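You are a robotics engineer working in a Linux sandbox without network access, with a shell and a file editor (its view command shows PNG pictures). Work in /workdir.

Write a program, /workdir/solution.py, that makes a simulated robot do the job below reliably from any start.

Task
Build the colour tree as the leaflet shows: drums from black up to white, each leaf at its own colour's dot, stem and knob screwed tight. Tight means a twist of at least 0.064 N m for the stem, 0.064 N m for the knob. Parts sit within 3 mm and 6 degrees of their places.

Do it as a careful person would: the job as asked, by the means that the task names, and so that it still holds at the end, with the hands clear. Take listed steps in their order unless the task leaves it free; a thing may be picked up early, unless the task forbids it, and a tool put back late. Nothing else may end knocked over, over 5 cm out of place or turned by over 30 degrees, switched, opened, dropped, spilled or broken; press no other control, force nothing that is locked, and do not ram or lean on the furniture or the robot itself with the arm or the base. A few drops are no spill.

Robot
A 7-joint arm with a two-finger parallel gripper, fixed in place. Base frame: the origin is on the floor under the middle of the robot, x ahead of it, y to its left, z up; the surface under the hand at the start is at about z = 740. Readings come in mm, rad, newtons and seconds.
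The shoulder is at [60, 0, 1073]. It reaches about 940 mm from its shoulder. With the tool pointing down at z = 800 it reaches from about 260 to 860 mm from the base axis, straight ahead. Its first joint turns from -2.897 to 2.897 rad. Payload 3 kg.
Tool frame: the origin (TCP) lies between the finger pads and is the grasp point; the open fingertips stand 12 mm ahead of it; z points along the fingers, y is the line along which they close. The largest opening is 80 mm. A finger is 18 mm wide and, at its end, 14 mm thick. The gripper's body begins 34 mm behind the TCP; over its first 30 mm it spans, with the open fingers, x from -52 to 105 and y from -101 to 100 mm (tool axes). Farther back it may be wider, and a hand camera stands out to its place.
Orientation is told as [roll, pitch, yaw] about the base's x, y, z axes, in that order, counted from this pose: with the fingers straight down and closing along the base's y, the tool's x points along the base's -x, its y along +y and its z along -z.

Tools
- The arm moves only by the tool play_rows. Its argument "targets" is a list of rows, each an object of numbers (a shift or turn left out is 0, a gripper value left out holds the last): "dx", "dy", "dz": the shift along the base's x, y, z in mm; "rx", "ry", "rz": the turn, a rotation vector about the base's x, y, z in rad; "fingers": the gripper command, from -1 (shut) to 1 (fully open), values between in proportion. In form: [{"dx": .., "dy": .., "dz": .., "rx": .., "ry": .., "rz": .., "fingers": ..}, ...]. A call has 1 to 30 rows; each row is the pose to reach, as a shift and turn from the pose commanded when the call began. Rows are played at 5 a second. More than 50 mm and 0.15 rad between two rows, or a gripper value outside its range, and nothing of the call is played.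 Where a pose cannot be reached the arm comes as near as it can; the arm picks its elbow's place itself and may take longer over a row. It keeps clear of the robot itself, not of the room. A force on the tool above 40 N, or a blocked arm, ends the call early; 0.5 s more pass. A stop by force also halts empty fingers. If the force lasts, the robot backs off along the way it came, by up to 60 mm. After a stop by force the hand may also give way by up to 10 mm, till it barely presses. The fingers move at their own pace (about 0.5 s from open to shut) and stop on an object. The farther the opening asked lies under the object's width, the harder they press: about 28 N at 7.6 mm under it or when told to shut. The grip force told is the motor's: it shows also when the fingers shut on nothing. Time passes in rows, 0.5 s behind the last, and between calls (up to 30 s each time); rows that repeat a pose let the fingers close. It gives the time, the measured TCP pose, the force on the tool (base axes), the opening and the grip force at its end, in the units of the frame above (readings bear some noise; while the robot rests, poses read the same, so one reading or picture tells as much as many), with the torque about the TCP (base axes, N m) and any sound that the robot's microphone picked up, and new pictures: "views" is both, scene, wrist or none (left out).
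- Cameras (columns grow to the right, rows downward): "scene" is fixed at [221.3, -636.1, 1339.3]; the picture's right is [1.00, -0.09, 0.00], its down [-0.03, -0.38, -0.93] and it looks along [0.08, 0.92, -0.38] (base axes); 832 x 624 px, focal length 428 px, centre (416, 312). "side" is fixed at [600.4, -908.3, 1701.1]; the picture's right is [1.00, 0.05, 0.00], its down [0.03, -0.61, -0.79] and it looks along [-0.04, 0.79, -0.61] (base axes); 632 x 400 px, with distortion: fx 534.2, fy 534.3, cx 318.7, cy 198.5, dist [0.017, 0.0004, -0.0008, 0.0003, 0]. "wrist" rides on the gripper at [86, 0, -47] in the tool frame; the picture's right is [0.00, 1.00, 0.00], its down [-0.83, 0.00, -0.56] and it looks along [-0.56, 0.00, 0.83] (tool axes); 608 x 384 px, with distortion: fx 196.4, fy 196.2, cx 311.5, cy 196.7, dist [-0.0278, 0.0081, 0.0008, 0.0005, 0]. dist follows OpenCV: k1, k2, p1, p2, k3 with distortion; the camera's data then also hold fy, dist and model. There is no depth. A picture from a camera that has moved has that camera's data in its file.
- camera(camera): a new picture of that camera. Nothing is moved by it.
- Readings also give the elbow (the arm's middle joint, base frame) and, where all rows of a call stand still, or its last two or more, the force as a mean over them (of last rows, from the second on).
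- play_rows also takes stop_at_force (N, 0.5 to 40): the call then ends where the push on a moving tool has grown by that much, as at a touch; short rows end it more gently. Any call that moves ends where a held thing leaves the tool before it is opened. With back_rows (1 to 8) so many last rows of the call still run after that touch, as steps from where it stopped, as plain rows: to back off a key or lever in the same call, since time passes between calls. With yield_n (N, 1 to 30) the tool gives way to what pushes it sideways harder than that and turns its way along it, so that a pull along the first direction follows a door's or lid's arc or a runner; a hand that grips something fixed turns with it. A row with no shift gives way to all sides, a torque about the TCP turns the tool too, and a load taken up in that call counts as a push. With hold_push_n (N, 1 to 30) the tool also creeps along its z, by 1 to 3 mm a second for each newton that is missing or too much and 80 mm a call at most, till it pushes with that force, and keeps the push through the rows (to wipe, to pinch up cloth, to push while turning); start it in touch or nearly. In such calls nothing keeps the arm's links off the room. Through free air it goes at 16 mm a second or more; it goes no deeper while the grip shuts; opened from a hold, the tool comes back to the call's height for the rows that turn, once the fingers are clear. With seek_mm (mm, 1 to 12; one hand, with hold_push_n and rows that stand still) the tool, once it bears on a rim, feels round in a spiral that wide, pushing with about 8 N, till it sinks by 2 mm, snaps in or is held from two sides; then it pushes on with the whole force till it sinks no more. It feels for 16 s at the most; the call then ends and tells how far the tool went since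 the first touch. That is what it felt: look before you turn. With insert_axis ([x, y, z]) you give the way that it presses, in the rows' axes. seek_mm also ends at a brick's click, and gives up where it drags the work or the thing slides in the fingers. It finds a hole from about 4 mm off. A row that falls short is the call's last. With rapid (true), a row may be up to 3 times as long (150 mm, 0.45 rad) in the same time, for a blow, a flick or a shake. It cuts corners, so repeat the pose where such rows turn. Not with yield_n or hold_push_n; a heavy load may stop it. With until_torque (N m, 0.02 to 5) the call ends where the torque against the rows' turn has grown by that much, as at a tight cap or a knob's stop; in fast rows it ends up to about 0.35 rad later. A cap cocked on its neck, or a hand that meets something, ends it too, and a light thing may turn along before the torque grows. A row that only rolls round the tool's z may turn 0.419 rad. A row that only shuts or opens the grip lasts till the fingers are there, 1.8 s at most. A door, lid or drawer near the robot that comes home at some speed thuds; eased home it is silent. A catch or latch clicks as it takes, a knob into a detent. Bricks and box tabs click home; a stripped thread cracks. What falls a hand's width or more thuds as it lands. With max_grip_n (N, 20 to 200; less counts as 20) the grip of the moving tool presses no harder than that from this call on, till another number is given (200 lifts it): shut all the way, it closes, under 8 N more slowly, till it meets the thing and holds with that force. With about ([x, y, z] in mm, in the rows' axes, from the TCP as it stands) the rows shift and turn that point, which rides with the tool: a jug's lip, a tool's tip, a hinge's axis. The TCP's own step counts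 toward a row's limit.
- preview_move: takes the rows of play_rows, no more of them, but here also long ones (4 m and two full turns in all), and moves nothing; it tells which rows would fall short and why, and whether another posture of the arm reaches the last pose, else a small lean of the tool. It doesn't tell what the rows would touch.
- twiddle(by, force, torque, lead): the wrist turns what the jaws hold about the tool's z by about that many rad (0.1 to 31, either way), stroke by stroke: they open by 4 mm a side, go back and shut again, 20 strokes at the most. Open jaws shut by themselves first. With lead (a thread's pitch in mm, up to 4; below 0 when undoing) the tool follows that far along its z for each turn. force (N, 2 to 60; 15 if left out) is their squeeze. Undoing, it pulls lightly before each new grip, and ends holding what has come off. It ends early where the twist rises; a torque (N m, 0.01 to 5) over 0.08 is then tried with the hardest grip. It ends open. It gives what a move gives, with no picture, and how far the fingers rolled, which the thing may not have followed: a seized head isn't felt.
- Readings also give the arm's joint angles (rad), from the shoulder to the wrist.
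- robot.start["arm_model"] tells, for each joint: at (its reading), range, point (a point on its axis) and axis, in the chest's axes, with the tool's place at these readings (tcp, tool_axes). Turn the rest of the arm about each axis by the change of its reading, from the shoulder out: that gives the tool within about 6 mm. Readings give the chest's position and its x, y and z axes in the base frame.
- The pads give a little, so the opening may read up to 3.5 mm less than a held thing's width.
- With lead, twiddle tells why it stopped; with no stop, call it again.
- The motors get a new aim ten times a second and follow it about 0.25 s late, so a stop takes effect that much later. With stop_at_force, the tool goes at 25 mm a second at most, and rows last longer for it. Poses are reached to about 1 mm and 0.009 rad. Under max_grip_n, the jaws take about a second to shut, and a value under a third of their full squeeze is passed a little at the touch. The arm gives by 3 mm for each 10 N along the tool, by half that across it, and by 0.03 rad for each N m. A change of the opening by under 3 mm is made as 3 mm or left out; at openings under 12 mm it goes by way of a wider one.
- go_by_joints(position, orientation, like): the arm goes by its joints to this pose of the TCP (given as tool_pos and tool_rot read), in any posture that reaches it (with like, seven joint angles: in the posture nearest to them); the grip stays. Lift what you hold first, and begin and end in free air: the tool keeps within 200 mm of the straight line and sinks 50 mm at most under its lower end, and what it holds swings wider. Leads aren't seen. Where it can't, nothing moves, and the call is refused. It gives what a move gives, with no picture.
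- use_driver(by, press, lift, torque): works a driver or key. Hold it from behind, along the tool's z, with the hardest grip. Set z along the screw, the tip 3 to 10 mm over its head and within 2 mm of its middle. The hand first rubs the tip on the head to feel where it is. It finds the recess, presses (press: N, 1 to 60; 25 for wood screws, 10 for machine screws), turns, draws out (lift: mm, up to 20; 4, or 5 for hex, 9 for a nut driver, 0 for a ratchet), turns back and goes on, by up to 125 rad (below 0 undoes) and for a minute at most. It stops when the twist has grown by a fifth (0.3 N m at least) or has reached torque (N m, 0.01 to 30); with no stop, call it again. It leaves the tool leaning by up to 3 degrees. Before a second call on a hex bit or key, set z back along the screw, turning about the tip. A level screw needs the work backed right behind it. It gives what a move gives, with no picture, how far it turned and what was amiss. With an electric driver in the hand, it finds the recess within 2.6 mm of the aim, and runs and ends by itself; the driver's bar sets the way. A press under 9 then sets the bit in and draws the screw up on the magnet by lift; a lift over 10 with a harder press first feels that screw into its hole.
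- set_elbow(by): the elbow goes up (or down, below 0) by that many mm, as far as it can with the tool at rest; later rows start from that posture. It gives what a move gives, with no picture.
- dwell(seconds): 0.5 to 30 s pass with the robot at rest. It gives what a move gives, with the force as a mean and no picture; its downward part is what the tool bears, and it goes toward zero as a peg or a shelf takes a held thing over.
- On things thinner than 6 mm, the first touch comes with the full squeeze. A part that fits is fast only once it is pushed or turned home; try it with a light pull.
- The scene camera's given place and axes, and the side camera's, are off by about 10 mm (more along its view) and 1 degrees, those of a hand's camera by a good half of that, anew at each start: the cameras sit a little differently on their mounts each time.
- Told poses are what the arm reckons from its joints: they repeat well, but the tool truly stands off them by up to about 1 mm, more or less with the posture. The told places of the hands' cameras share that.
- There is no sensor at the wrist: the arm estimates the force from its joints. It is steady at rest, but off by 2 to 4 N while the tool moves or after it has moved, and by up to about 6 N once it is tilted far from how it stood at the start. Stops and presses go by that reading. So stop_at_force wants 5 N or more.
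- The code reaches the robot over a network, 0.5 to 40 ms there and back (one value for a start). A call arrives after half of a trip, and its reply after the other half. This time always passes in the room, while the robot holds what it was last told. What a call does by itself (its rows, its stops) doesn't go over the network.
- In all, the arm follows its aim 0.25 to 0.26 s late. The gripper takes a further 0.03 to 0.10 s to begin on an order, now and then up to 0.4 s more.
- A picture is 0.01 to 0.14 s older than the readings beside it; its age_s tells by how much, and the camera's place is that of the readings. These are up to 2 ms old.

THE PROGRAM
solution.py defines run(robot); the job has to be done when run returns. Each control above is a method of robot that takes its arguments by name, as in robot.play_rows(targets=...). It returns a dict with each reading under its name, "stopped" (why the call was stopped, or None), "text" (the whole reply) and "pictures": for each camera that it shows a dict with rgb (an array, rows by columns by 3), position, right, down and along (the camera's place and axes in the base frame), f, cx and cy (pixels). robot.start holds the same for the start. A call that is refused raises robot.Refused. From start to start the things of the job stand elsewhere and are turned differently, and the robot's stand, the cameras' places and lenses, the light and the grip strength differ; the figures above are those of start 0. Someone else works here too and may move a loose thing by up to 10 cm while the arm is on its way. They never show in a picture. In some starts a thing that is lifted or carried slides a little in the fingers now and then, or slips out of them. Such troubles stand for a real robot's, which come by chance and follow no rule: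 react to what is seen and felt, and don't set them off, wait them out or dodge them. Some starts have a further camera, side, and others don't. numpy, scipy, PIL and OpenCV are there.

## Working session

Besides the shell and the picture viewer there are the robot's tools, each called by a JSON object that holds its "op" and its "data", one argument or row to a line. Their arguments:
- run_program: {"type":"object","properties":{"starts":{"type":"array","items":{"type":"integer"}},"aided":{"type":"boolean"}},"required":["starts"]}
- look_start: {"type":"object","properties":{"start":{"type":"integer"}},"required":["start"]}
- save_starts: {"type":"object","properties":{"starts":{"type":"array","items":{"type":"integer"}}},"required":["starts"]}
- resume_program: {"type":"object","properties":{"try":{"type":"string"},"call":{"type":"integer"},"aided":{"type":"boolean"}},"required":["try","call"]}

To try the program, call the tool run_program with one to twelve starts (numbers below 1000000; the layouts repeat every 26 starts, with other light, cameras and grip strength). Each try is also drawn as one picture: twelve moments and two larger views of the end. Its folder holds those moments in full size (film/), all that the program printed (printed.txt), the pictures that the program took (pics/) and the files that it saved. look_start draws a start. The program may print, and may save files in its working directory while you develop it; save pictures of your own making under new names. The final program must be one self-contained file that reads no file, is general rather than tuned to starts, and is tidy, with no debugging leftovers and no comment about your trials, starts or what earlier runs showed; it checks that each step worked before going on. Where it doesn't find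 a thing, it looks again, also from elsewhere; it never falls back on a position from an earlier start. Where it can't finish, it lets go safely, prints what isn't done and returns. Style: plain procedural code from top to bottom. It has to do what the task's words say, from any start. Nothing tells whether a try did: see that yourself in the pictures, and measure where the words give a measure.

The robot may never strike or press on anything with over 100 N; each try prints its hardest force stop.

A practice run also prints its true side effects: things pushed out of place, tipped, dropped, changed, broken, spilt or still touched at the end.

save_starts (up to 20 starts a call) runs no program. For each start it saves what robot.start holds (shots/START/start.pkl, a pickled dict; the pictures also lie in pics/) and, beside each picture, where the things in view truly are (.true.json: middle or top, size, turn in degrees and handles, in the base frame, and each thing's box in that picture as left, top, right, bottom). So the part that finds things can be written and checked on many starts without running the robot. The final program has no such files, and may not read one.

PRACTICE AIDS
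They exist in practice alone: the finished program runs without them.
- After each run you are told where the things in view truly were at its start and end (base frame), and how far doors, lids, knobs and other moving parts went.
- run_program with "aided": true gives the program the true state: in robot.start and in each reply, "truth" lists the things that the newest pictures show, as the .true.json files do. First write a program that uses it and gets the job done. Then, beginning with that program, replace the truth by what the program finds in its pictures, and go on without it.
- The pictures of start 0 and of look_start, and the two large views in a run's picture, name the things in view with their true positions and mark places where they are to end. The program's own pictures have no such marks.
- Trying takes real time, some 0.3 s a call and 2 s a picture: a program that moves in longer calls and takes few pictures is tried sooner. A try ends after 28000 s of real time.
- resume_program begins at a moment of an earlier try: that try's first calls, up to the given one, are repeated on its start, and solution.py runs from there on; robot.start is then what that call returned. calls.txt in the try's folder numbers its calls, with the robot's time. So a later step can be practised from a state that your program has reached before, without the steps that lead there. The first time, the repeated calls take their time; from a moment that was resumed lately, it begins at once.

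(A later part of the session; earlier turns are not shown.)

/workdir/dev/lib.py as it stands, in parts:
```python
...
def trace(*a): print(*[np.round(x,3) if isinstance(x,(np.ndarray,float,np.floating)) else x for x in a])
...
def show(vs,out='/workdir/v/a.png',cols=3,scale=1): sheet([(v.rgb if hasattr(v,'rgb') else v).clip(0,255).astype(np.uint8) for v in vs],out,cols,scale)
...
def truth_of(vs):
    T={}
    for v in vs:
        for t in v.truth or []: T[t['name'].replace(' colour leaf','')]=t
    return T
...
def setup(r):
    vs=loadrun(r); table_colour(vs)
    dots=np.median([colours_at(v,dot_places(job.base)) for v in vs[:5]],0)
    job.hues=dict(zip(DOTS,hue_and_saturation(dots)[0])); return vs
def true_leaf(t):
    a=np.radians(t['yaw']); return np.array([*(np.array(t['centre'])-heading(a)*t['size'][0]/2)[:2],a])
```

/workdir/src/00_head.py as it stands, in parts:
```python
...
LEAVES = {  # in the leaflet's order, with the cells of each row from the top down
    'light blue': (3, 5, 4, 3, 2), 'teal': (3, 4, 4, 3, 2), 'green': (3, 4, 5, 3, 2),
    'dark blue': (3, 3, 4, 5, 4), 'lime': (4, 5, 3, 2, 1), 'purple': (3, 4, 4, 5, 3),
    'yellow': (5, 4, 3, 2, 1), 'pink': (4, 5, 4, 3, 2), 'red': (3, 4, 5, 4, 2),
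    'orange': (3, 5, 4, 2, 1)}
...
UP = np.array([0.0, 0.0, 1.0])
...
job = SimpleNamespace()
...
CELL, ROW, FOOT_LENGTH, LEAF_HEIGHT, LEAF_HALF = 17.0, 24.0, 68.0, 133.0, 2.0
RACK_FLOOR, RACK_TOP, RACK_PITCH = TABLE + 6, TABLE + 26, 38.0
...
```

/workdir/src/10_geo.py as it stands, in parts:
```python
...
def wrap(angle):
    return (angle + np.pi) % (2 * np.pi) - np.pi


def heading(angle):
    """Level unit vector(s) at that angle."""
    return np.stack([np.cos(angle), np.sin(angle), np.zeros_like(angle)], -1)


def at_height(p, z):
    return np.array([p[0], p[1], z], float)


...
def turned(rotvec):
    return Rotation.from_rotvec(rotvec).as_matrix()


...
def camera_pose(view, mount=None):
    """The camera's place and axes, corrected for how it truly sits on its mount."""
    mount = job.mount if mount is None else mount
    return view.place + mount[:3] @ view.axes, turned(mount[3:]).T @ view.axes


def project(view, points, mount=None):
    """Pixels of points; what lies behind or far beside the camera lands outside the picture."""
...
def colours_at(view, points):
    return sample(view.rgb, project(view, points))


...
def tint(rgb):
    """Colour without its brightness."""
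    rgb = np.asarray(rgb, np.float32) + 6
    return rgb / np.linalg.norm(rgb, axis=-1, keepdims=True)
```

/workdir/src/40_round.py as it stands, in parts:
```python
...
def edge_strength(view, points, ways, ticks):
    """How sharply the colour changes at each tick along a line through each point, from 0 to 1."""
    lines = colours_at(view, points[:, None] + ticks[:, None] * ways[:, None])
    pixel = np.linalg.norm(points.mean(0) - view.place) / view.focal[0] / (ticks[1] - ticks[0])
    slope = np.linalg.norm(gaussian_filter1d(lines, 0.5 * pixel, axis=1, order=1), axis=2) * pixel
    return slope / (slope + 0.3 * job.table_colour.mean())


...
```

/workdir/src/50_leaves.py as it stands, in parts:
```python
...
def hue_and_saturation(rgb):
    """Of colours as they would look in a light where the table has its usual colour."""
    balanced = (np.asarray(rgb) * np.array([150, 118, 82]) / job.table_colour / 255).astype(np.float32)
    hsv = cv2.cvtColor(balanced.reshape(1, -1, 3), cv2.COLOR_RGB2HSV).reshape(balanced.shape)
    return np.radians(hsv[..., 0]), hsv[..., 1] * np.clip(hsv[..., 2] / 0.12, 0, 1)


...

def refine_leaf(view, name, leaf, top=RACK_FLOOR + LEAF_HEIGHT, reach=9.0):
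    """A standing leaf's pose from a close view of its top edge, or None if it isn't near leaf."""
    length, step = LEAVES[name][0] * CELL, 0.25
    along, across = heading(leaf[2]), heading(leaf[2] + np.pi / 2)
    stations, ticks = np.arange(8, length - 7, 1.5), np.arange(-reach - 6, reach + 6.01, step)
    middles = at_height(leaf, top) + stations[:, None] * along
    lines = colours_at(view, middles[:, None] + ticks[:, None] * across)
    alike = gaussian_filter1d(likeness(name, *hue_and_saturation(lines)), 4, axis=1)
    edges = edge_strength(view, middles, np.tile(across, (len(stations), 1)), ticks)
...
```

```bash
cd /workdir; python3 - <<'EOF'
s=open('src/50_leaves.py').read()
a=s.index('def refine_leaf')
s=s[:a]+'''# A leaf's full pose is (corner, axes): the outer lower corner of its foot, and as columns the
# ways toward its stepped edge, through its thickness and toward its top.

def leaf_pose(leaf, floor, tilt=0.0):
    """The full pose of a leaf that stands on floor, leaning outward by tilt."""
    along, across = heading(leaf[2]), heading(leaf[2] + np.pi / 2)
    return at_height(leaf, floor) + FOOT_LENGTH * along, turned(across * tilt) @ np.array([along, across, UP]).T


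def leaf_boxes(name):
    """The rows and the foot of a leaf as (left, bottom, right, top), counted from its corner."""
    rows = [(-FOOT_LENGTH, LEAF_HEIGHT - ROW * (k + 1), cells * CELL - FOOT_LENGTH, LEAF_HEIGHT - ROW * k)
            for k, cells in enumerate(LEAVES[name])]
    return np.array(rows + [(-FOOT_LENGTH, 0, 0, LEAF_HEIGHT - 5 * ROW)])


def bearing(eye, points):
    """The angle from straight down toward the straight edge, at which eye sees points of a leaf."""
    return np.arctan2(eye[0] - points[..., 0], eye[2] - points[..., -1])


def pierce(name, eye, bearings):
    """The points at which sight lines in a leaf's plane enter it and leave it."""
    ways = -np.stack([np.sin(bearings), np.zeros_like(bearings), np.cos(bearings)], -1)
    t = (leaf_boxes(name).reshape(-1, 2, 2) - eye[::2]) / (ways[:, None, None, ::2] + 1e-9)
    enter, leave = t.min(2).max(2), t.max(2).min(2)
    hit = enter <= leave
    enter, leave = np.where(hit, enter, 400).min(1), np.where(hit, leave, 0).max(1)
    return [eye * [1, 0, 1] + ways * depth[:, None] for depth in (enter, leave)]


def leaf_corners(name, eye):
    """The corners of a leaf that eye sees, by rising bearing."""
    boxes = leaf_boxes(name)
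    corners = np.unique(np.concatenate([boxes[:1, [0, 3]], boxes[:, [2, 1]], boxes[:, [2, 3]]]), axis=0)
    corners = corners[np.argsort(bearing(eye, corners))]
    met = [pierce(name, eye, bearing(eye, corners) + off)[0][:, ::2] for off in (-0.002, 0.002)]
    return corners[np.min([np.linalg.norm(m - corners, axis=1) for m in met], 0) < 4]


def fit_leaf_sideways(view, name, pose, held, reach):
    """Corrects a leaf's pose across its plane, from the two sides of the strip that it makes edge-on."""
    corner, axes = pose
    eye = (camera_pose(view)[0] - corner) @ axes
    ends = bearing(eye, leaf_corners(name, eye)[[0, -1]])
    bearings = np.linspace(ends[0] + 0.015, ends[1] - 0.03, 70)
    near, far = pierce(name, eye, bearings)
    used = (np.linalg.norm(near - eye, axis=1) < 300) & (near[:, 2] > (-1 if held else 25))
    near, far = near[used], far[used]
    nearer = np.linalg.norm(near - eye, axis=1) / np.linalg.norm(far - eye, axis=1)
    ticks = np.arange(-2 * reach - 6, 2 * reach + 6, 0.2)
    edges = edge_strength(view, corner + near @ axes.T, np.tile(axes[:, 1], (len(near), 1)), ticks)
    lever = (1 - near[:, 2] / LEAF_HEIGHT) if held else (near[:, 0] + 34) / 51
    offsets, turns = np.meshgrid(np.arange(-reach, reach, 0.15) * (0.4 if held else 1), np.arange(-reach, reach, 0.15))
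    middle = offsets[..., None] + turns[..., None] * lever
    rows = np.broadcast_to(np.arange(len(near)), middle.shape)
    score = 0
    for side in (-1, 1):
        edge = middle + side * LEAF_HALF
        edge = side * np.maximum(side * edge, side * (eye[1] + (edge - eye[1]) * nearer))
        score = score + map_coordinates(edges, [rows, (edge - ticks[0]) / 0.2], order=1).mean(2) / 2
    peak = np.unravel_index(score.argmax(), score.shape)
    offset, turn = offsets[peak], turns[peak]
    if held:
        return (corner + axes[:, 1] * (offset + turn), axes @ turned([turn / LEAF_HEIGHT, 0, 0])), score[peak]
    return (corner + axes[:, 1] * (offset + turn * 34 / 51), axes @ turned([0, 0, turn / 51])), score[peak]


def fit_leaf_lengthwise(view, name, pose, held, reach):
    """Corrects a leaf's pose within its plane, from where its corners cross the strip."""
    corner, axes = pose
    eye = (camera_pose(view)[0] - corner) @ axes
    corners = leaf_corners(name, eye)
    ends, step = bearing(eye, corners[[0, -1]]), 0.001
    bearings = np.arange(ends[0] - 0.2, ends[1] + 0.2, step)
    near = pierce(name, eye, np.clip(bearings, ends[0] + 0.002, ends[1] - 0.002))[0]
    depth = np.minimum(np.linalg.norm((near - eye)[:, ::2], axis=1), 250)
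    points = eye * [1, 0, 1] - depth[:, None] * np.stack([np.sin(bearings), 0 * bearings, np.cos(bearings)], -1)
    points = corner + (points[:, None] + np.outer([-0.9, 0, 0.9], [0, 1, 0])) @ axes.T
    line = colours_at(view, points).mean(1)
    slope = np.linalg.norm(gaussian_filter1d(line, 3, axis=0, order=1), axis=1) * 5
    edges = slope / (slope + 0.1 * np.linalg.norm(gaussian_filter1d(line, 8, axis=0), axis=1) + 3)
    edges *= project(view, points[:, 1])[:, 1] < view.rgb.shape[0] - 40
    clues = [0.5 * edges] * len(corners)
    for end, inward in ((0, 1), (-1, -1)):
        inside = inward * (bearings - ends[end])
        own = np.median(line[(inside > 0.04) & (inside < 0.12)], 0)
        alike = np.exp(-np.sum((tint(line) - tint(own)) ** 2, axis=1) / 0.13 ** 2)
        alike = gaussian_filter1d(alike * np.minimum(1, 2.2 * line.sum(1) / (own.sum() + 1)), 8)
        clues[end] = edges * (0.3 + 2 * np.clip(np.roll(alike, -16 * inward) - np.roll(alike, 16 * inward), 0, 1))
    slides = np.arange(-3, 12.1, 0.5) if held else [0.0]
    tilts = np.arange(-0.1, 0.101, 0.005) if held else [0.0]
    shift, slide, tilt = np.meshgrid(np.arange(-reach, reach, 0.2), slides, tilts)
    pivot = np.array([-34.0, LEAF_HEIGHT - 8])
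    score = -0.06 * np.log1p((slide / 1.2) ** 2 + (tilt / 0.012) ** 2) - 0.002 * shift ** 2 * held
    for point, clue in zip(corners, clues):
        if held or point[1] > 25:
            x, z = point - pivot
            moved = np.stack([point[0] + shift + tilt * z, point[1] - slide - tilt * x], -1)
            score = score + np.interp(bearing(eye, moved), bearings, clue)
    peak = np.unravel_index(score.argmax(), score.shape)
    trace('lengthwise', name, shift[peak], slide[peak], tilt[peak], score[peak])
    pivot = np.array([pivot[0], 0, pivot[1]])
    new_axes = axes @ turned([0, tilt[peak], 0])
    return (corner + axes @ (pivot + [shift[peak], 0, -slide[peak]]) - new_axes @ pivot, new_axes), score[peak]


def fit_leaf(view, name, pose, held):
    """A leaf's pose from an edge-on view, and how clearly its sides and its corners show."""
    pose, _ = fit_leaf_sideways(view, name, pose, held, 7.0)
    pose, corners = fit_leaf_lengthwise(view, name, pose, held, 9.0)
    pose, sides = fit_leaf_sideways(view, name, pose, held, 2.0)
    return pose, sides, corners


def colour_name(view, name, pose):
    """The name of the dot whose hue the top edge of a leaf at that pose comes nearest to."""
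    spots = [(x - FOOT_LENGTH, 0, LEAF_HEIGHT) for x in np.arange(6, LEAVES[name][0] * CELL - 4, 2.0)]
    hue, saturation = hue_and_saturation(np.median(colours_at(view, pose[0] + spots @ pose[1].T), 0))
    return min(job.hues, key=lambda key: abs(wrap(job.hues[key] - hue))) if saturation > 0.2 else None


'''
open('src/50_leaves.py','w').write(s)
EOF
cat >> dev/lib.py <<'EOF'
def overlay(v,name,pose,box=(100,384,230,390),k=3):
    im=cv2.resize((255*(v.rgb/255)**0.7).astype(np.uint8),None,fx=k,fy=k,interpolation=cv2.INTER_CUBIC)
    eye=(camera_pose(v)[0]-pose[0])@pose[1]
    for x,z in leaf_corners(name,eye):
        for y in (-1,1):
            a,b=((project(v,pose[0]+np.array([[x,2*y,z],[x,4*y,z]])@pose[1].T)+0.5)*k-0.5)
            cv2.line(im,tuple((a*16).astype(int)),tuple((b*16).astype(int)),(255,255,255),1,cv2.LINE_AA,4)
    return im[box[0]*k:box[1]*k,box[2]*k:box[3]*k]
EOF
cat > dev/t8.py <<'EOF'
from lib import *
vs=setup('011_start38'); T=truth_of(vs[:12]); ims=[]
for i,n in ((12,'light blue'),(19,'purple'),(20,'purple'),(26,'orange')):
    t=true_leaf(T[n]); p0=leaf_pose(t,RACK_FLOOR); t0=time.time()
    p,a,b=fit_leaf(vs[i],n,leaf_pose(t+[2,3,0.03],RACK_FLOOR),False)
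    print(n,(p[0]-p0[0])@p0[1],Rotation.from_matrix(p0[1].T@p[1]).as_rotvec(),a,b,colour_name(vs[i],n,p),time.time()-t0); ims.append(overlay(vs[i],n,p,(80,350,280,340)))
for i,n in ((15,'light blue'),(16,'light blue'),(18,'light blue'),(22,'purple'),(23,'purple'),(25,'purple')):
    v=vs[i]; p0=(v.tcp+v.tool@[34,0,128],v.tool@np.diag([1.,-1,-1]))
    p,a,b=fit_leaf(v,n,p0,True)
    print(n,(p[0]-p0[0])@p0[1],Rotation.from_matrix(p0[1].T@p[1]).as_rotvec(),a,b); ims.append(overlay(v,n,p,(80,350,280,340)))
show(ims,cols=10)
EOF
cd dev; python3 t8.py
```

```text
lengthwise light blue 2.8 0.0 0.0 2.475
light blue [-0.806  0.816  0.   ] [0.    0.    0.006] 0.6132935147866102 2.474723764564316 light blue 0.10787534713745117
lengthwise purple 3.0 0.0 0.0 2.722
purple [-0.412  1.     0.   ] [0.    0.    0.006] 0.5202418816859227 2.722314658744508 purple 0.10659360885620117
lengthwise purple 3.2 0.0 0.0 2.595
purple [-0.196  0.851  0.   ] [0.    0.    0.006] 0.5123161562617293 2.5949928011119696 purple 0.0925285816192627
lengthwise orange 2.6 0.0 0.0 1.642
orange [-1.012  1.056  0.   ] [0.    0.    0.009] 0.5338802922340089 1.6423798655931003 orange 0.08922386169433594
lengthwise light blue 0.6 0.0 0.005 3.961
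light blue [-0.025  0.63  -0.169] [-0.001  0.005 -0.   ] 0.6249038137072468 3.961204720202401
lengthwise light blue 2.0 0.0 0.005 4.013
light blue [ 1.375 -1.29  -0.169] [0.001 0.005 0.   ] 0.6756044322741022 4.012898807650332
lengthwise light blue 1.6 -3.0 -0.1 3.014
light blue [13.909 -0.948  7.019] [ 0.003 -0.1   -0.   ] 0.638986867135193 3.013663456576281
lengthwise purple -0.4 2.0 -0.035 1.355
purple [ 3.953  0.69  -0.734] [-0.001 -0.035 -0.   ] 0.5175990380188118 1.3545302858407338
lengthwise purple 8.0 -0.5 0.0 2.605
purple [ 8.    -0.812  0.499] [ 0.003  0.    -0.   ] 0.5719799380732384 2.6052627578619987
lengthwise purple 7.6 -0.5 -0.005 2.691
purple [ 8.225 -0.842  0.671] [ 0.002 -0.005 -0.   ] 0.5876762117517746 2.6907990034271556
```

View /workdir/v/a.png

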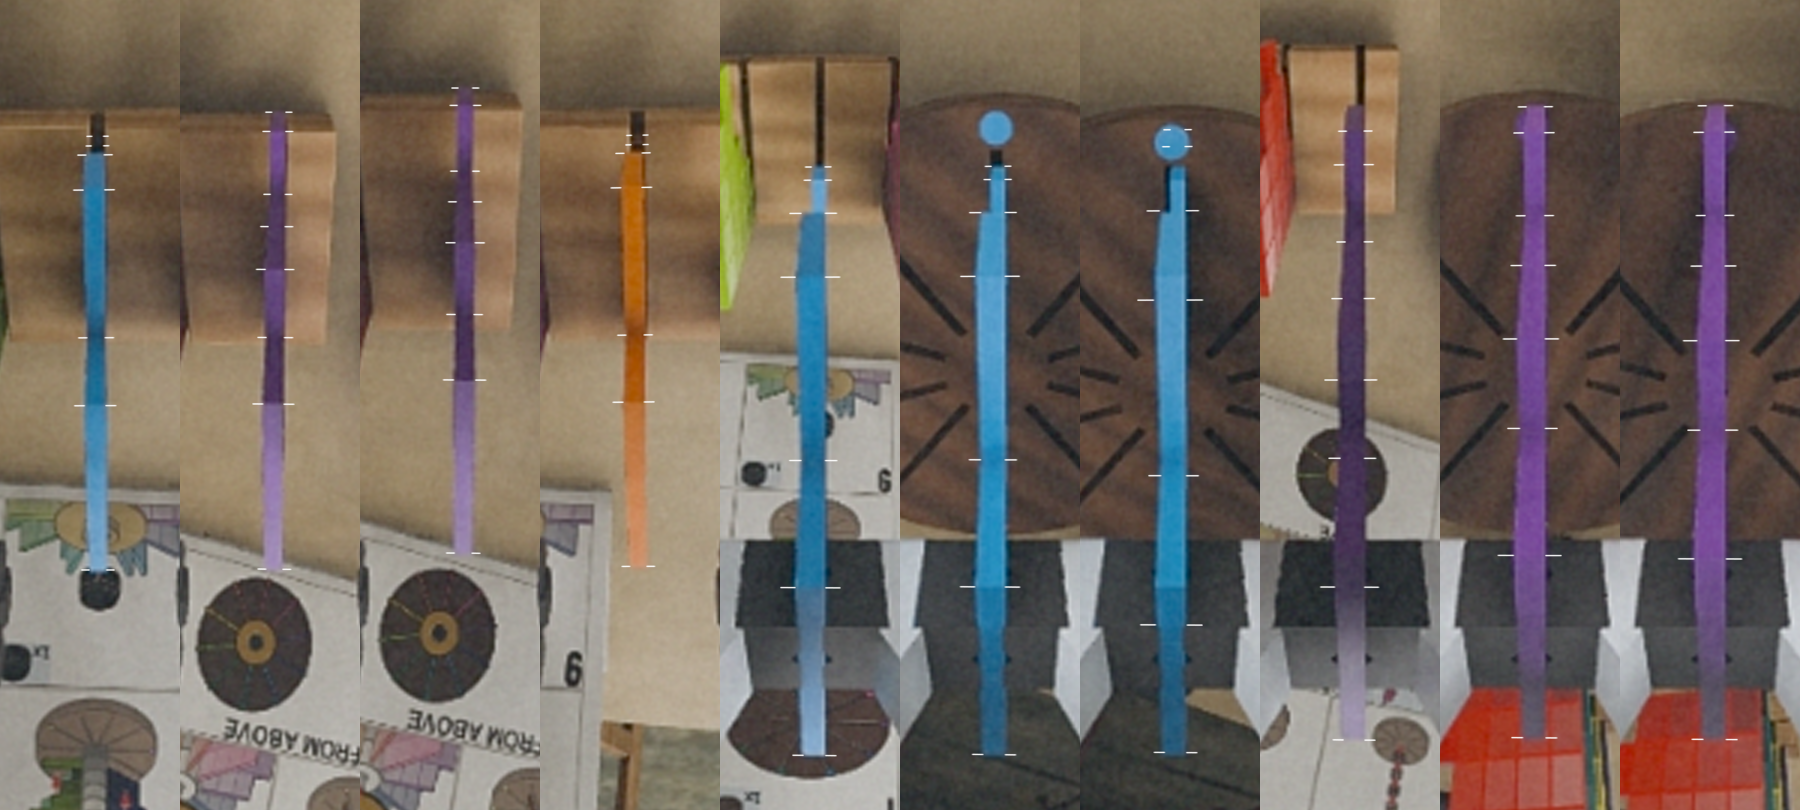

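```bash
cd /workdir && ls . src dev runs && cat mk.sh && cat src/00_head.py src/10_geo.py src/15_move.py
```

```text
.:
__pycache__
dev
mk.sh
pics
runs
shots
solution.py
src
start0
v

dev:
base.py
cal0.py
cal1.py
cal_s0.npy
dbg.py
e1.py
e2.py
e3.py
e4.py
e5.py
geo.py
lib.py
m1.py
m2.py
m3.py
st38.py
t1.py
t2.py
t3.py
t4.py
t5.py
t6.py
t7.py
t8.py
vis0.py
x1.py
x2.py
x3.py
x4.py

runs:
003_start25
004_start0
005_start0
006_start0
007_start0
008_start0
009_start0
009_start19
010_start26
010_start28
010_start33
010_start35
010_start38
010_start39
010_start40
010_start43
010_start47
010_start50
010_start51
010_start56
011_start38
012_start38
013_start38

src:
00_head.py
10_geo.py
15_move.py
20_base.py
30_survey.py
40_round.py
50_leaves.py
#!/bin/bash
# mk.sh [experiment]  : builds solution.py with the debug helpers
cd /workdir; cat src/[0-9]*.py dev/dbg.py $1 > solution.py; python3 -m py_compile solution.py
"""Builds the colour tree: stem, five drums, ten leaves, crown disc and knob.

Everything is found with the wrist camera, which is first calibrated on the dots of the base.
Lengths are in mm and angles in rad. A hand attitude is (yaw, pitch, roll): at zero pitch and
roll the fingers point down, and the camera looks from behind them along the yaw.
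"""
from types import SimpleNamespace

import cv2
import numpy as np
from scipy.ndimage import gaussian_filter1d, map_coordinates
from scipy.optimize import least_squares
from scipy.spatial.transform import Rotation

TABLE = 740.0
BASE_TOP, BASE_RADIUS = TABLE + 24, 104.0
DOT_Z, DOT_RING, DOT_RADIUS = BASE_TOP + 0.4, 98.0, 5.25
DOTS = {  # counter-clockwise round the base, with their usual look
    'green': (25, 81, 37), 'teal': (21, 100, 101), 'light blue': (32, 113, 165),
    'dark blue': (30, 48, 107), 'purple': (85, 48, 109), 'pink': (175, 56, 100),
    'red': (144, 18, 6), 'orange': (162, 67, 6), 'yellow': (154, 123, 11), 'lime': (91, 111, 16)}
DOT_ANGLES = np.arange(10) * np.pi / 5
LEAVES = {  # in the leaflet's order, with the cells of each row from the top down
    'light blue': (3, 5, 4, 3, 2), 'teal': (3, 4, 4, 3, 2), 'green': (3, 4, 5, 3, 2),
    'dark blue': (3, 3, 4, 5, 4), 'lime': (4, 5, 3, 2, 1), 'purple': (3, 4, 4, 5, 3),
    'yellow': (5, 4, 3, 2, 1), 'pink': (4, 5, 4, 3, 2), 'red': (3, 4, 5, 4, 2),
    'orange': (3, 5, 4, 2, 1)}

SHOULDER = np.array([60.0, 0.0, 1073.0])
CAMERA_IN_TOOL = np.array([86.0, 0.0, -47.0])
CAMERA_AXIS = np.array([-0.562, 0.0, 0.827])
UP = np.array([0.0, 0.0, 1.0])
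HIGH = TABLE + 335

job = SimpleNamespace()


class Stuck(Exception):
    """A step can't be finished."""


SHAPES = {  # outlines of the round parts as (radius, height)
    'drum': ((19.6, 0), (19.6, 24)), 'knob': ((14, 0), (14, 14), (9, 20)),
    'holder': ((25.5, 0), (25.5, 20)), 'crown': ((35.3, 0), (35.3, 3))}


CELL, ROW, FOOT_LENGTH, LEAF_HEIGHT, LEAF_HALF = 17.0, 24.0, 68.0, 133.0, 2.0
RACK_FLOOR, RACK_TOP, RACK_PITCH = TABLE + 6, TABLE + 26, 38.0
SLOT_FLOOR, SLOT_START = BASE_TOP - 14, 22.5


# ---------------------------------------------------------------- geometry and pictures

def wrap(angle):
    return (angle + np.pi) % (2 * np.pi) - np.pi


def heading(angle):
    """Level unit vector(s) at that angle."""
    return np.stack([np.cos(angle), np.sin(angle), np.zeros_like(angle)], -1)


def at_height(p, z):
    return np.array([p[0], p[1], z], float)


def azimuth(p):
    return np.arctan2(p[1] - SHOULDER[1], p[0] - SHOULDER[0])


def apart(p, q):
    return np.hypot(p[0] - q[0], p[1] - q[1])


def turned(rotvec):
    return Rotation.from_rotvec(rotvec).as_matrix()


def tool_axes(attitude):
    return Rotation.from_euler('xyz', attitude[::-1]).as_matrix() @ np.diag([-1.0, 1.0, -1.0])


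def attitude_of(axes):
    return Rotation.from_matrix(axes @ np.diag([-1.0, 1.0, -1.0])).as_euler('xyz')[::-1]


def view_of(reply):
    """The wrist picture of a reply, with the camera's data and the tool's pose."""
    c = reply['pictures']['wrist']
    return SimpleNamespace(
        rgb=np.asarray(c['rgb'], np.float32), place=np.array(c['position'], float),
        axes=np.array([c['right'], c['down'], c['along']], float),
        focal=np.array([c['f'], c.get('fy', c['f'])]), centre=np.array([c['cx'], c['cy']]),
        dist=np.array(c.get('dist', np.zeros(5)), float), tcp=np.array(reply['tool_pos'], float),
        tool=tool_axes(np.array(reply['tool_rot'])[::-1]), opening=reply['opening'])


def camera_pose(view, mount=None):
    """The camera's place and axes, corrected for how it truly sits on its mount."""
    mount = job.mount if mount is None else mount
    return view.place + mount[:3] @ view.axes, turned(mount[3:]).T @ view.axes


def project(view, points, mount=None):
    """Pixels of points; what lies behind or far beside the camera lands outside the picture."""
    place, axes = camera_pose(view, mount)
    q = (np.asarray(points, float) - place) @ axes.T
    depth = np.maximum(q[..., 2], 1e-3)
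    x, y = np.clip(q[..., 0] / depth, -3, 3), np.clip(q[..., 1] / depth, -3, 3)
    k1, k2, p1, p2, k3 = view.dist
    r = x * x + y * y
    g = 1 + r * (k1 + r * (k2 + r * k3))
    return view.centre + view.focal * np.stack([x * g + 2 * p1 * x * y + p2 * (r + 2 * x * x),
                                                y * g + p1 * (r + 2 * y * y) + 2 * p2 * x * y], -1)


def in_sight(view, points):
    """Which points lie in the picture and are not behind the robot's own hand."""
    uv = project(view, points)
    rows, columns = view.rgb.shape[:2]
    framed = (uv[..., 0] > 2) & (uv[..., 0] < columns - 3) & (uv[..., 1] > 2) & (uv[..., 1] < rows - 45)
    eye = (camera_pose(view)[0] - view.tcp) @ view.tool
    ray = (np.asarray(points, float) - view.tcp) @ view.tool - eye
    for x in (-12.0, 0.0, 12.0):
        t = (x - eye[0]) / np.minimum(ray[..., 0], -1e-6)
        side = np.abs(eye[1] + t * ray[..., 1]) - view.opening / 2
        z = eye[2] + t * ray[..., 2]
        framed &= ~((t < 1) & (z < 15) & (side > -3) & (side < 19 + np.clip(8 - z, 0, 40)))
    return framed


def sample(image, uv):
    """Picture values at an array of pixels."""
    flat = np.asarray(uv, np.float32).reshape(-1, 2)
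    padded = np.concatenate([flat, np.zeros((-len(flat) % 512, 2), np.float32)]).reshape(-1, 512, 2)
    values = cv2.remap(image, padded[..., 0], padded[..., 1], cv2.INTER_LINEAR, borderMode=cv2.BORDER_REPLICATE)
    return values.reshape(-1, *image.shape[2:])[:len(flat)].reshape(np.shape(uv)[:-1] + image.shape[2:])


def colours_at(view, points):
    return sample(view.rgb, project(view, points))


def level_grid(middle, half, step):
    """A square of points on the level plane through middle; columns run along x, rows along y."""
    ticks = np.arange(-half, half + step / 2, step)
    x, y = np.meshgrid(ticks, ticks)
    return np.asarray(middle, float) + np.stack([x, y, np.zeros_like(x)], -1)


def blurred(image, sigma):
    return cv2.GaussianBlur(np.asarray(image, np.float32), (0, 0), sigma)


def shifted(image, dx, dy):
    """The image as read dx columns and dy rows further on."""
    return cv2.warpAffine(image, np.array([[1.0, 0, -dx], [0, 1.0, -dy]]), image.shape[1::-1])


def tint(rgb):
    """Colour without its brightness."""
    rgb = np.asarray(rgb, np.float32) + 6
    return rgb / np.linalg.norm(rgb, axis=-1, keepdims=True)


# ---------------------------------------------------------------- moving

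def note(reply):
    """Keeps the newest readings; the yaw is counted on through the wrist's whole range."""
    job.reply = reply
    job.tcp = np.array(reply['tool_pos'], float)
    job.tool = tool_axes(np.array(reply['tool_rot'])[::-1])
    job.attitude = attitude_of(job.tool)
    around = azimuth(job.tcp) - reply['joint angles'][6]
    job.attitude[0] = around + wrap(job.attitude[0] - around)
    job.opening = reply['opening']
    return reply


def within_wrist_range(attitude, p):
    """The same attitude, its yaw counted so that the wrist can take it at p."""
    middle = azimuth(p) + np.pi / 4
    return np.array([middle + wrap(attitude[0] - middle), attitude[1], attitude[2]])


def spare_reach(p, attitude):
    """How many mm the arm has left before it is stretched out, at that pose."""
    along = tool_axes(np.asarray(attitude, float))[:, 2]
    to_wrist = np.asarray(p) - 207 * along - SHOULDER
    lengthwise = to_wrist @ along
    crosswise = np.linalg.norm(to_wrist - lengthwise * along)
    return 717 - np.hypot(lengthwise, crosswise - 88)


def finger_command(opening):
    return float(np.clip(opening / 40 - 1, -1, 1))


def play(poses, opening=None, picture=False, **options):
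    """Plays a list of (position, tool axes) from where the tool is; ends at the first stop."""
    origin = (job.tcp, job.tool)
    for first in range(0, len(poses), 30):
        part = poses[first:first + 30]
        rows = []
        for p, axes in part:
            values = np.r_[p - origin[0], Rotation.from_matrix(axes @ origin[1].T).as_rotvec()]
            rows.append(dict(zip(('dx', 'dy', 'dz', 'rx', 'ry', 'rz'), map(float, values))))
            if opening is not None:
                rows[-1]['fingers'] = finger_command(opening)
        if picture and first + 30 >= len(poses):
            options['views'] = 'wrist'
        if note(job.robot.play_rows(targets=rows, **options))['stopped']:
            break
        origin = part[-1]
    trace('play', job.tcp, job.attitude, 'err', job.tcp - poses[-1][0], 'F', job.reply['ft_force'], job.opening, 'q7', job.reply['joint angles'][6], job.reply['stopped'] or '', 't', job.reply['time_s'])
    return job.reply['stopped']


def path(p, attitude, step, swing):
    """Poses in even steps from the tool's pose to another; shorter ones with the arm stretched."""
    shift, turn = np.asarray(p, float) - job.tcp, np.asarray(attitude, float) - job.attitude
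    count = max(1, np.ceil(np.linalg.norm(shift) / step), np.ceil(np.linalg.norm(turn) / swing))
    poses, t = [], 0.0
    while t < 1 - 1e-6:
        spare = spare_reach(job.tcp + shift * t, job.attitude + turn * t)
        t = min(1.0, t + np.clip(spare / 60, min(1.0, 8 / step), 1) / count)
        poses.append((job.tcp + shift * t, tool_axes(job.attitude + turn * t)))
    return poses


def move(p, attitude=None, step=45.0, swing=0.13, rest=0, **options):
    """Goes straight to a pose and rests there for so many rows; tells why it was stopped, if it was."""
    attitude = job.attitude if attitude is None else np.asarray(attitude, float)
    for _ in range(4):
        poses = path(p, attitude, step, swing)
        stopped = play(poses + poses[-1:] * rest, **options)
        if stopped or (np.linalg.norm(job.tcp - p) < 4 and np.linalg.norm(job.attitude - attitude) < 0.03):
            return stopped
        trace('short', job.reply['text'])
        step, swing = step / 2, swing / 2
    return 'out of reach'


def travel(p, attitude, clear=HIGH, **options):
    """Goes to a pose by way of the height clear, where nothing stands in the way."""
    attitude = within_wrist_range(attitude, p)
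    stopped = None
    if job.tcp[2] < clear - 5:
        stopped = move(at_height(job.tcp, clear))
    if p[2] < clear - 5:
        stopped = stopped or move(at_height(p, clear), attitude)
    return stopped or move(p, attitude, rest=2, **options)


def set_fingers(opening):
    note(job.robot.play_rows(targets=[{'fingers': finger_command(opening)}] * 2))
    return job.opening


def snapshot():
    """A picture from where the hand is now."""
    if 'wrist' not in (job.reply.get('pictures') or {}):
        play([(job.tcp, job.tool)], picture=True)
    view = view_of(job.reply)
    keep(view)
    return view


def look_from(p, attitude, **options):
    travel(p, attitude, picture=True, **options)
    return snapshot()


def look_at(target, distance, attitude, **options):
    """A picture from that distance, with the target a little before the picture's middle."""
    axes = tool_axes(np.asarray(attitude, float))
    aim = turned([0, 0.2, 0]) @ CAMERA_AXIS
    return look_from(target - axes @ (CAMERA_IN_TOOL + aim * distance), attitude, **options)


def look_round(angle, radius, pitch=0.2):
    """A picture from high up, looking outward from the robot at that azimuth."""
    p = at_height(SHOULDER + radius * heading(angle), HIGH)
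    return look_from(p, (angle, pitch, 0), opening=80)
```

```bash
cd /workdir && cat src/20_base.py src/30_survey.py src/40_round.py
```

```text
# ---------------------------------------------------------------- the base and the camera's mount

def dot_places(base):
    """Middles of the ten dots of a base at (x, y, angle of the first dot)."""
    return at_height(base, DOT_Z) + DOT_RING * heading(base[2] + DOT_ANGLES)


def search_base(view, middle, half):
    """The best match for a ring of ten dots with a dark slot leading to each: (score, base)."""
    step = 2.0
    grid = level_grid(at_height(middle, DOT_Z), half, step)
    seen = cv2.erode(in_sight(view, grid).astype(np.uint8), np.ones((5, 5)))
    image = np.log(colours_at(view, grid) + 12)
    dots = np.minimum(np.linalg.norm(blurred(image, 1.2) - blurred(image, 3.5), axis=2), 0.25) * seen
    grey = image.mean(2)
    slots = np.clip(blurred(grey, 3) - blurred(grey, 0.7), -0.15, 0.15) * seen
    slots = blurred(slots, 0.7)
    best = (-np.inf, None)
    for angle in np.arange(18) * np.pi / 90:
        score = np.zeros_like(dots)
        for way in angle + DOT_ANGLES:
            on, off = heading(way)[:2] / step, heading(way + np.pi / 10)[:2] / step
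            score += shifted(dots, *on * DOT_RING) - shifted(dots, *off * 85)
            for radius in (45, 62, 79):
                score += 0.5 * (shifted(slots, *on * radius) - shifted(slots, *off * radius))
        peak = np.unravel_index(score.argmax(), score.shape)
        if score[peak] > best[0]:
            best = (score[peak], np.array([*grid[peak][:2], angle]))
    score, base = best
    found, usual = tint(colours_at(view, dot_places(base))), tint(list(DOTS.values()))
    match = [np.sum(np.roll(found, -k, 0) * usual) for k in range(10)]
    base[2] += DOT_ANGLES[np.argmax(match)]
    return score * (max(match) > 9.3), base


def locate_dot(view, guess):
    """The middle of the dot near guess, or None if no whole dot is seen there."""
    step = 0.4
    offsets = level_grid(np.zeros(3), 9.2, step)
    radius = np.linalg.norm(offsets, axis=2)
    middle = np.array(guess, float)
    for turn in range(6):
        if not in_sight(view, middle + offsets[::23, ::23] * 0.7).all():
            return None
        image = colours_at(view, middle + offsets)
        inner = np.median(image[radius < 3], 0)
        outer = np.median(image[(radius > 6.5) & (radius < 8)], 0)
        contrast = np.linalg.norm(inner - outer) + 1e-3
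        weight = np.clip((0.65 - np.linalg.norm(image - inner, axis=2) / contrast) / 0.3, 0, 1)
        weight = weight * (radius < (9 if turn < 2 else 6.8)) + 1e-9
        middle = middle + np.tensordot(weight, offsets) / weight.sum()
    size = np.sqrt(weight.sum() / np.pi) * step
    return middle if contrast > 18 and abs(size - DOT_RADIUS) < 0.8 else None


def dots_in(view, base):
    """Numbers and places of the dots that a view shows near where they are expected."""
    found = [(k, locate_dot(view, p)) for k, p in enumerate(dot_places(base))]
    found = [(k, p) for k, p in found if p is not None]
    return np.array([k for k, _ in found], int), np.array([p for _, p in found]).reshape(-1, 3)


def calibrate(views, base):
    """Finds how the camera sits on its mount, and the base, from the dots in several views."""
    sightings = []
    for view in views:
        score, rough = search_base(view, base, 135)
        if score > 1.2:
            numbers, places = dots_in(view, rough)
            sightings.append((view, numbers, project(view, places)))
    if sum(len(numbers) >= 5 for _, numbers, _ in sightings) < 4:
        return None

    def misfit(x):
        dots = dot_places(x[:3]) + UP * x[3]
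        errors = [(project(view, dots[numbers], x[4:]) - uv).ravel() for view, numbers, uv in sightings]
        return np.concatenate(errors + [[x[3] * 0.4], x[4:7] * 0.02, x[7:] * 10])

    fit = least_squares(misfit, np.r_[base, np.zeros(7)], loss='soft_l1', f_scale=0.3, x_scale='jac')
    spread = np.median(np.abs(fit.fun))
    trace('calibration', fit.x, spread, [len(n) for _, n, _ in sightings])
    if spread > 0.4:
        return None
    job.mount = fit.x[4:]
    return fit.x[:3]


def update_base(view):
    """Corrects the base's pose from the dots in a view; tells whether enough of them agreed."""
    numbers, places = dots_in(view, job.base)
    if len(numbers) < 3:
        return False
    fit = least_squares(lambda base: (dot_places(base)[numbers] - places)[:, :2].ravel(), job.base,
                        loss='cauchy', f_scale=0.25, x_scale=[1, 1, 0.01])
    agreeing = np.linalg.norm(fit.fun.reshape(-1, 2), axis=1) < 0.6
    trace('base', fit.x, fit.x - job.base, len(numbers), agreeing.sum(), np.abs(fit.fun).mean())
    if agreeing.sum() < 3:
        return False
    job.base = fit.x
    return True


# ---------------------------------------------------------------- getting to know the table

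def learn_colours(views):
    """Takes the table's colour from round the base, and each leaf's hue from its dot."""
    ring = at_height(job.base, TABLE) + 135 * heading(np.arange(90) * np.pi / 45)
    job.table_colour = np.median(np.concatenate([colours_at(v, ring)[in_sight(v, ring)] for v in views]), 0)
    dots = np.median([colours_at(view, dot_places(job.base)) for view in views], 0)
    job.hues = dict(zip(DOTS, hue_and_saturation(dots)[0]))


def find_base():
    """Looks round till the base is seen, then calibrates the camera on it."""
    here = azimuth(job.tcp)
    for angle in (0.45, here, -0.2, 1.1, -0.85, 1.7, -1.5):
        view = look_round(angle, 500)
        score, base = search_base(view, SHOULDER + 560 * heading(angle), 480)
        if score < 2:
            continue
        middle, toward = at_height(base, DOT_Z), azimuth(base)
        views = [look_at(middle, distance, (toward + yaw, pitch, 0), clear=TABLE + 220)
                 for distance, yaw, pitch in ((290, -1.5, 0.35), (280, -0.5, -0.05), (270, 0.4, 0.3),
                                              (380, 1.3, 0.15), (260, 2.6, 0.45))]
        base = calibrate(views + [view], base)
        if base is not None:
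            job.base = base
            learn_colours(views)
            return views + [view]
    raise Stuck('the base was not found')


def survey():
    """Pictures of the whole table from an inner and an outer arc."""
    toward = azimuth(job.base)
    stations = ((0.55, 430), (0.62, 690), (0.3, 690), (-0.3, 690), (-0.62, 690), (-0.55, 430))
    return [look_round(toward + turn, radius, 0.12) for turn, radius in stations]


# ---------------------------------------------------------------- round parts

def outline(view, foot, rings, ways):
    """Points of the outline of an upright round part, for level directions ways."""
    eye = camera_pose(view)[0]
    radius, height = np.array(rings, float).T
    scale = 1 / np.maximum(eye[2] - foot[2] - height, 1)
    ring = ((((foot - eye) @ ways.T)[:, None] + radius) * scale).argmax(1)
    return foot + ways * radius[ring, None] + UP * height[ring, None]


def edge_strength(view, points, ways, ticks):
    """How sharply the colour changes at each tick along a line through each point, from 0 to 1."""
    lines = colours_at(view, points[:, None] + ticks[:, None] * ways[:, None])
    pixel = np.linalg.norm(points.mean(0) - view.place) / view.focal[0] / (ticks[1] - ticks[0])
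    slope = np.linalg.norm(gaussian_filter1d(lines, 0.5 * pixel, axis=1, order=1), axis=2) * pixel
    return slope / (slope + 0.3 * job.table_colour.mean())


def best_shift(strength, ticks, ways, reach):
    """The level shift that lays an outline on the strongest edges, and their mean strength."""
    shift, rows = np.zeros(3), np.arange(len(ways))
    for half, step in ((reach, 0.8), (0.8, 0.1)):
        shifts = level_grid(shift, half, step).reshape(-1, 3)
        columns = (shifts @ ways.T - ticks[0]) / (ticks[1] - ticks[0])
        score = map_coordinates(strength, [np.broadcast_to(rows, columns.shape), columns], order=1).mean(1)
        shift = shifts[score.argmax()]
    return shift, score.max()


def fit_round(views, foot, rings, reach=6.0):
    """Where a round part of that shape stands near foot, and how well its outline stands out."""
    ways = heading(np.arange(40) * np.pi / 20)
    ticks = np.arange(-1.5 * reach - 6, 1.5 * reach + 6, 0.25)
    strengths, seen_ways = [], []
    for view in views:
        points = outline(view, foot, rings, ways)
        seen = in_sight(view, points)
        if seen.sum() >= 16:
            strengths.append(edge_strength(view, points[seen], ways[seen], ticks))
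            seen_ways.append(ways[seen])
    if not strengths:
        return foot, 0.0
    strength, ways = np.concatenate(strengths), np.concatenate(seen_ways)
    shift, score = best_shift(strength, ticks, ways, reach)
    beside = [best_shift(strength, ticks - off, ways, 0.0)[1] for off in (shift @ ways.T).mean() + np.array([0])]
    columns = (shift @ ways.T - ticks[0]) / 0.25
    outside = map_coordinates(strength, [np.arange(len(ways)), columns + 20], order=1).mean()
    return foot + shift, score - outside


def unlike_table(view):
    """For each pixel, from 0 to 1, how little it looks like the bare table."""
    ratio = np.log((blurred(view.rgb, 0.7) + 4) / (job.table_colour + 4))
    light = ratio.mean(2)
    hue = np.linalg.norm(ratio - light[..., None], axis=2)
    return np.clip(np.maximum(hue / 0.3, (-light - 0.5) / 0.6), 0, 1).astype(np.float32)


def blobs(views, middle, half):
    """Places where something small stands on the table in nearly all views."""
    grid = level_grid(at_height(middle, TABLE + 10), half, 2.0)
    layers = [np.where(in_sight(view, grid), sample(unlike_table(view), project(view, grid)), 1) for view in views]
    taken = np.sort(layers, 0)[len(views) // 6].astype(np.float32)
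    stands_out = np.zeros_like(taken)
    for radius in (11, 17, 30):
        around = [shifted(1 - taken, *way[:2] * (radius + 14) / 2) for way in heading(np.arange(16) * np.pi / 8)]
        clear = np.sort(around, 0)[3:9].mean(0)
        stands_out = np.maximum(stands_out, blurred(taken, radius / 4) + clear - 1)
    stands_out = blurred(stands_out, 2)
    peaks = (stands_out == cv2.dilate(stands_out, np.ones((15, 15)))) & (stands_out > 0.2)
    return [at_height(p, TABLE) for p in grid[peaks][np.argsort(-stands_out[peaks])][:30]]


def shade(views, foot, inner, outer, height):
    """The colour of a level ring of a part, as a share of the table's colour beside it."""
    ways = heading(np.arange(24) * np.pi / 12)
    ring = np.concatenate([foot + UP * height + ways * radius for radius in (inner, outer)])
    beside = np.concatenate([foot + ways * radius for radius in (52, 66)])
    shares = []
    for view in views:
        steep = (view.place[2] - foot[2]) > 0.9 * apart(view.place, foot)
        if steep and in_sight(view, ring).all():
            around = colours_at(view, beside)
            bare = np.argsort(np.linalg.norm(tint(around) - tint(job.table_colour), axis=1))[:24]
            shares.append(np.median(colours_at(view, ring), 0) / (np.percentile(around[bare], 65, axis=0) + 1))
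    return np.median(shares, 0) if shares else np.zeros(3)
```

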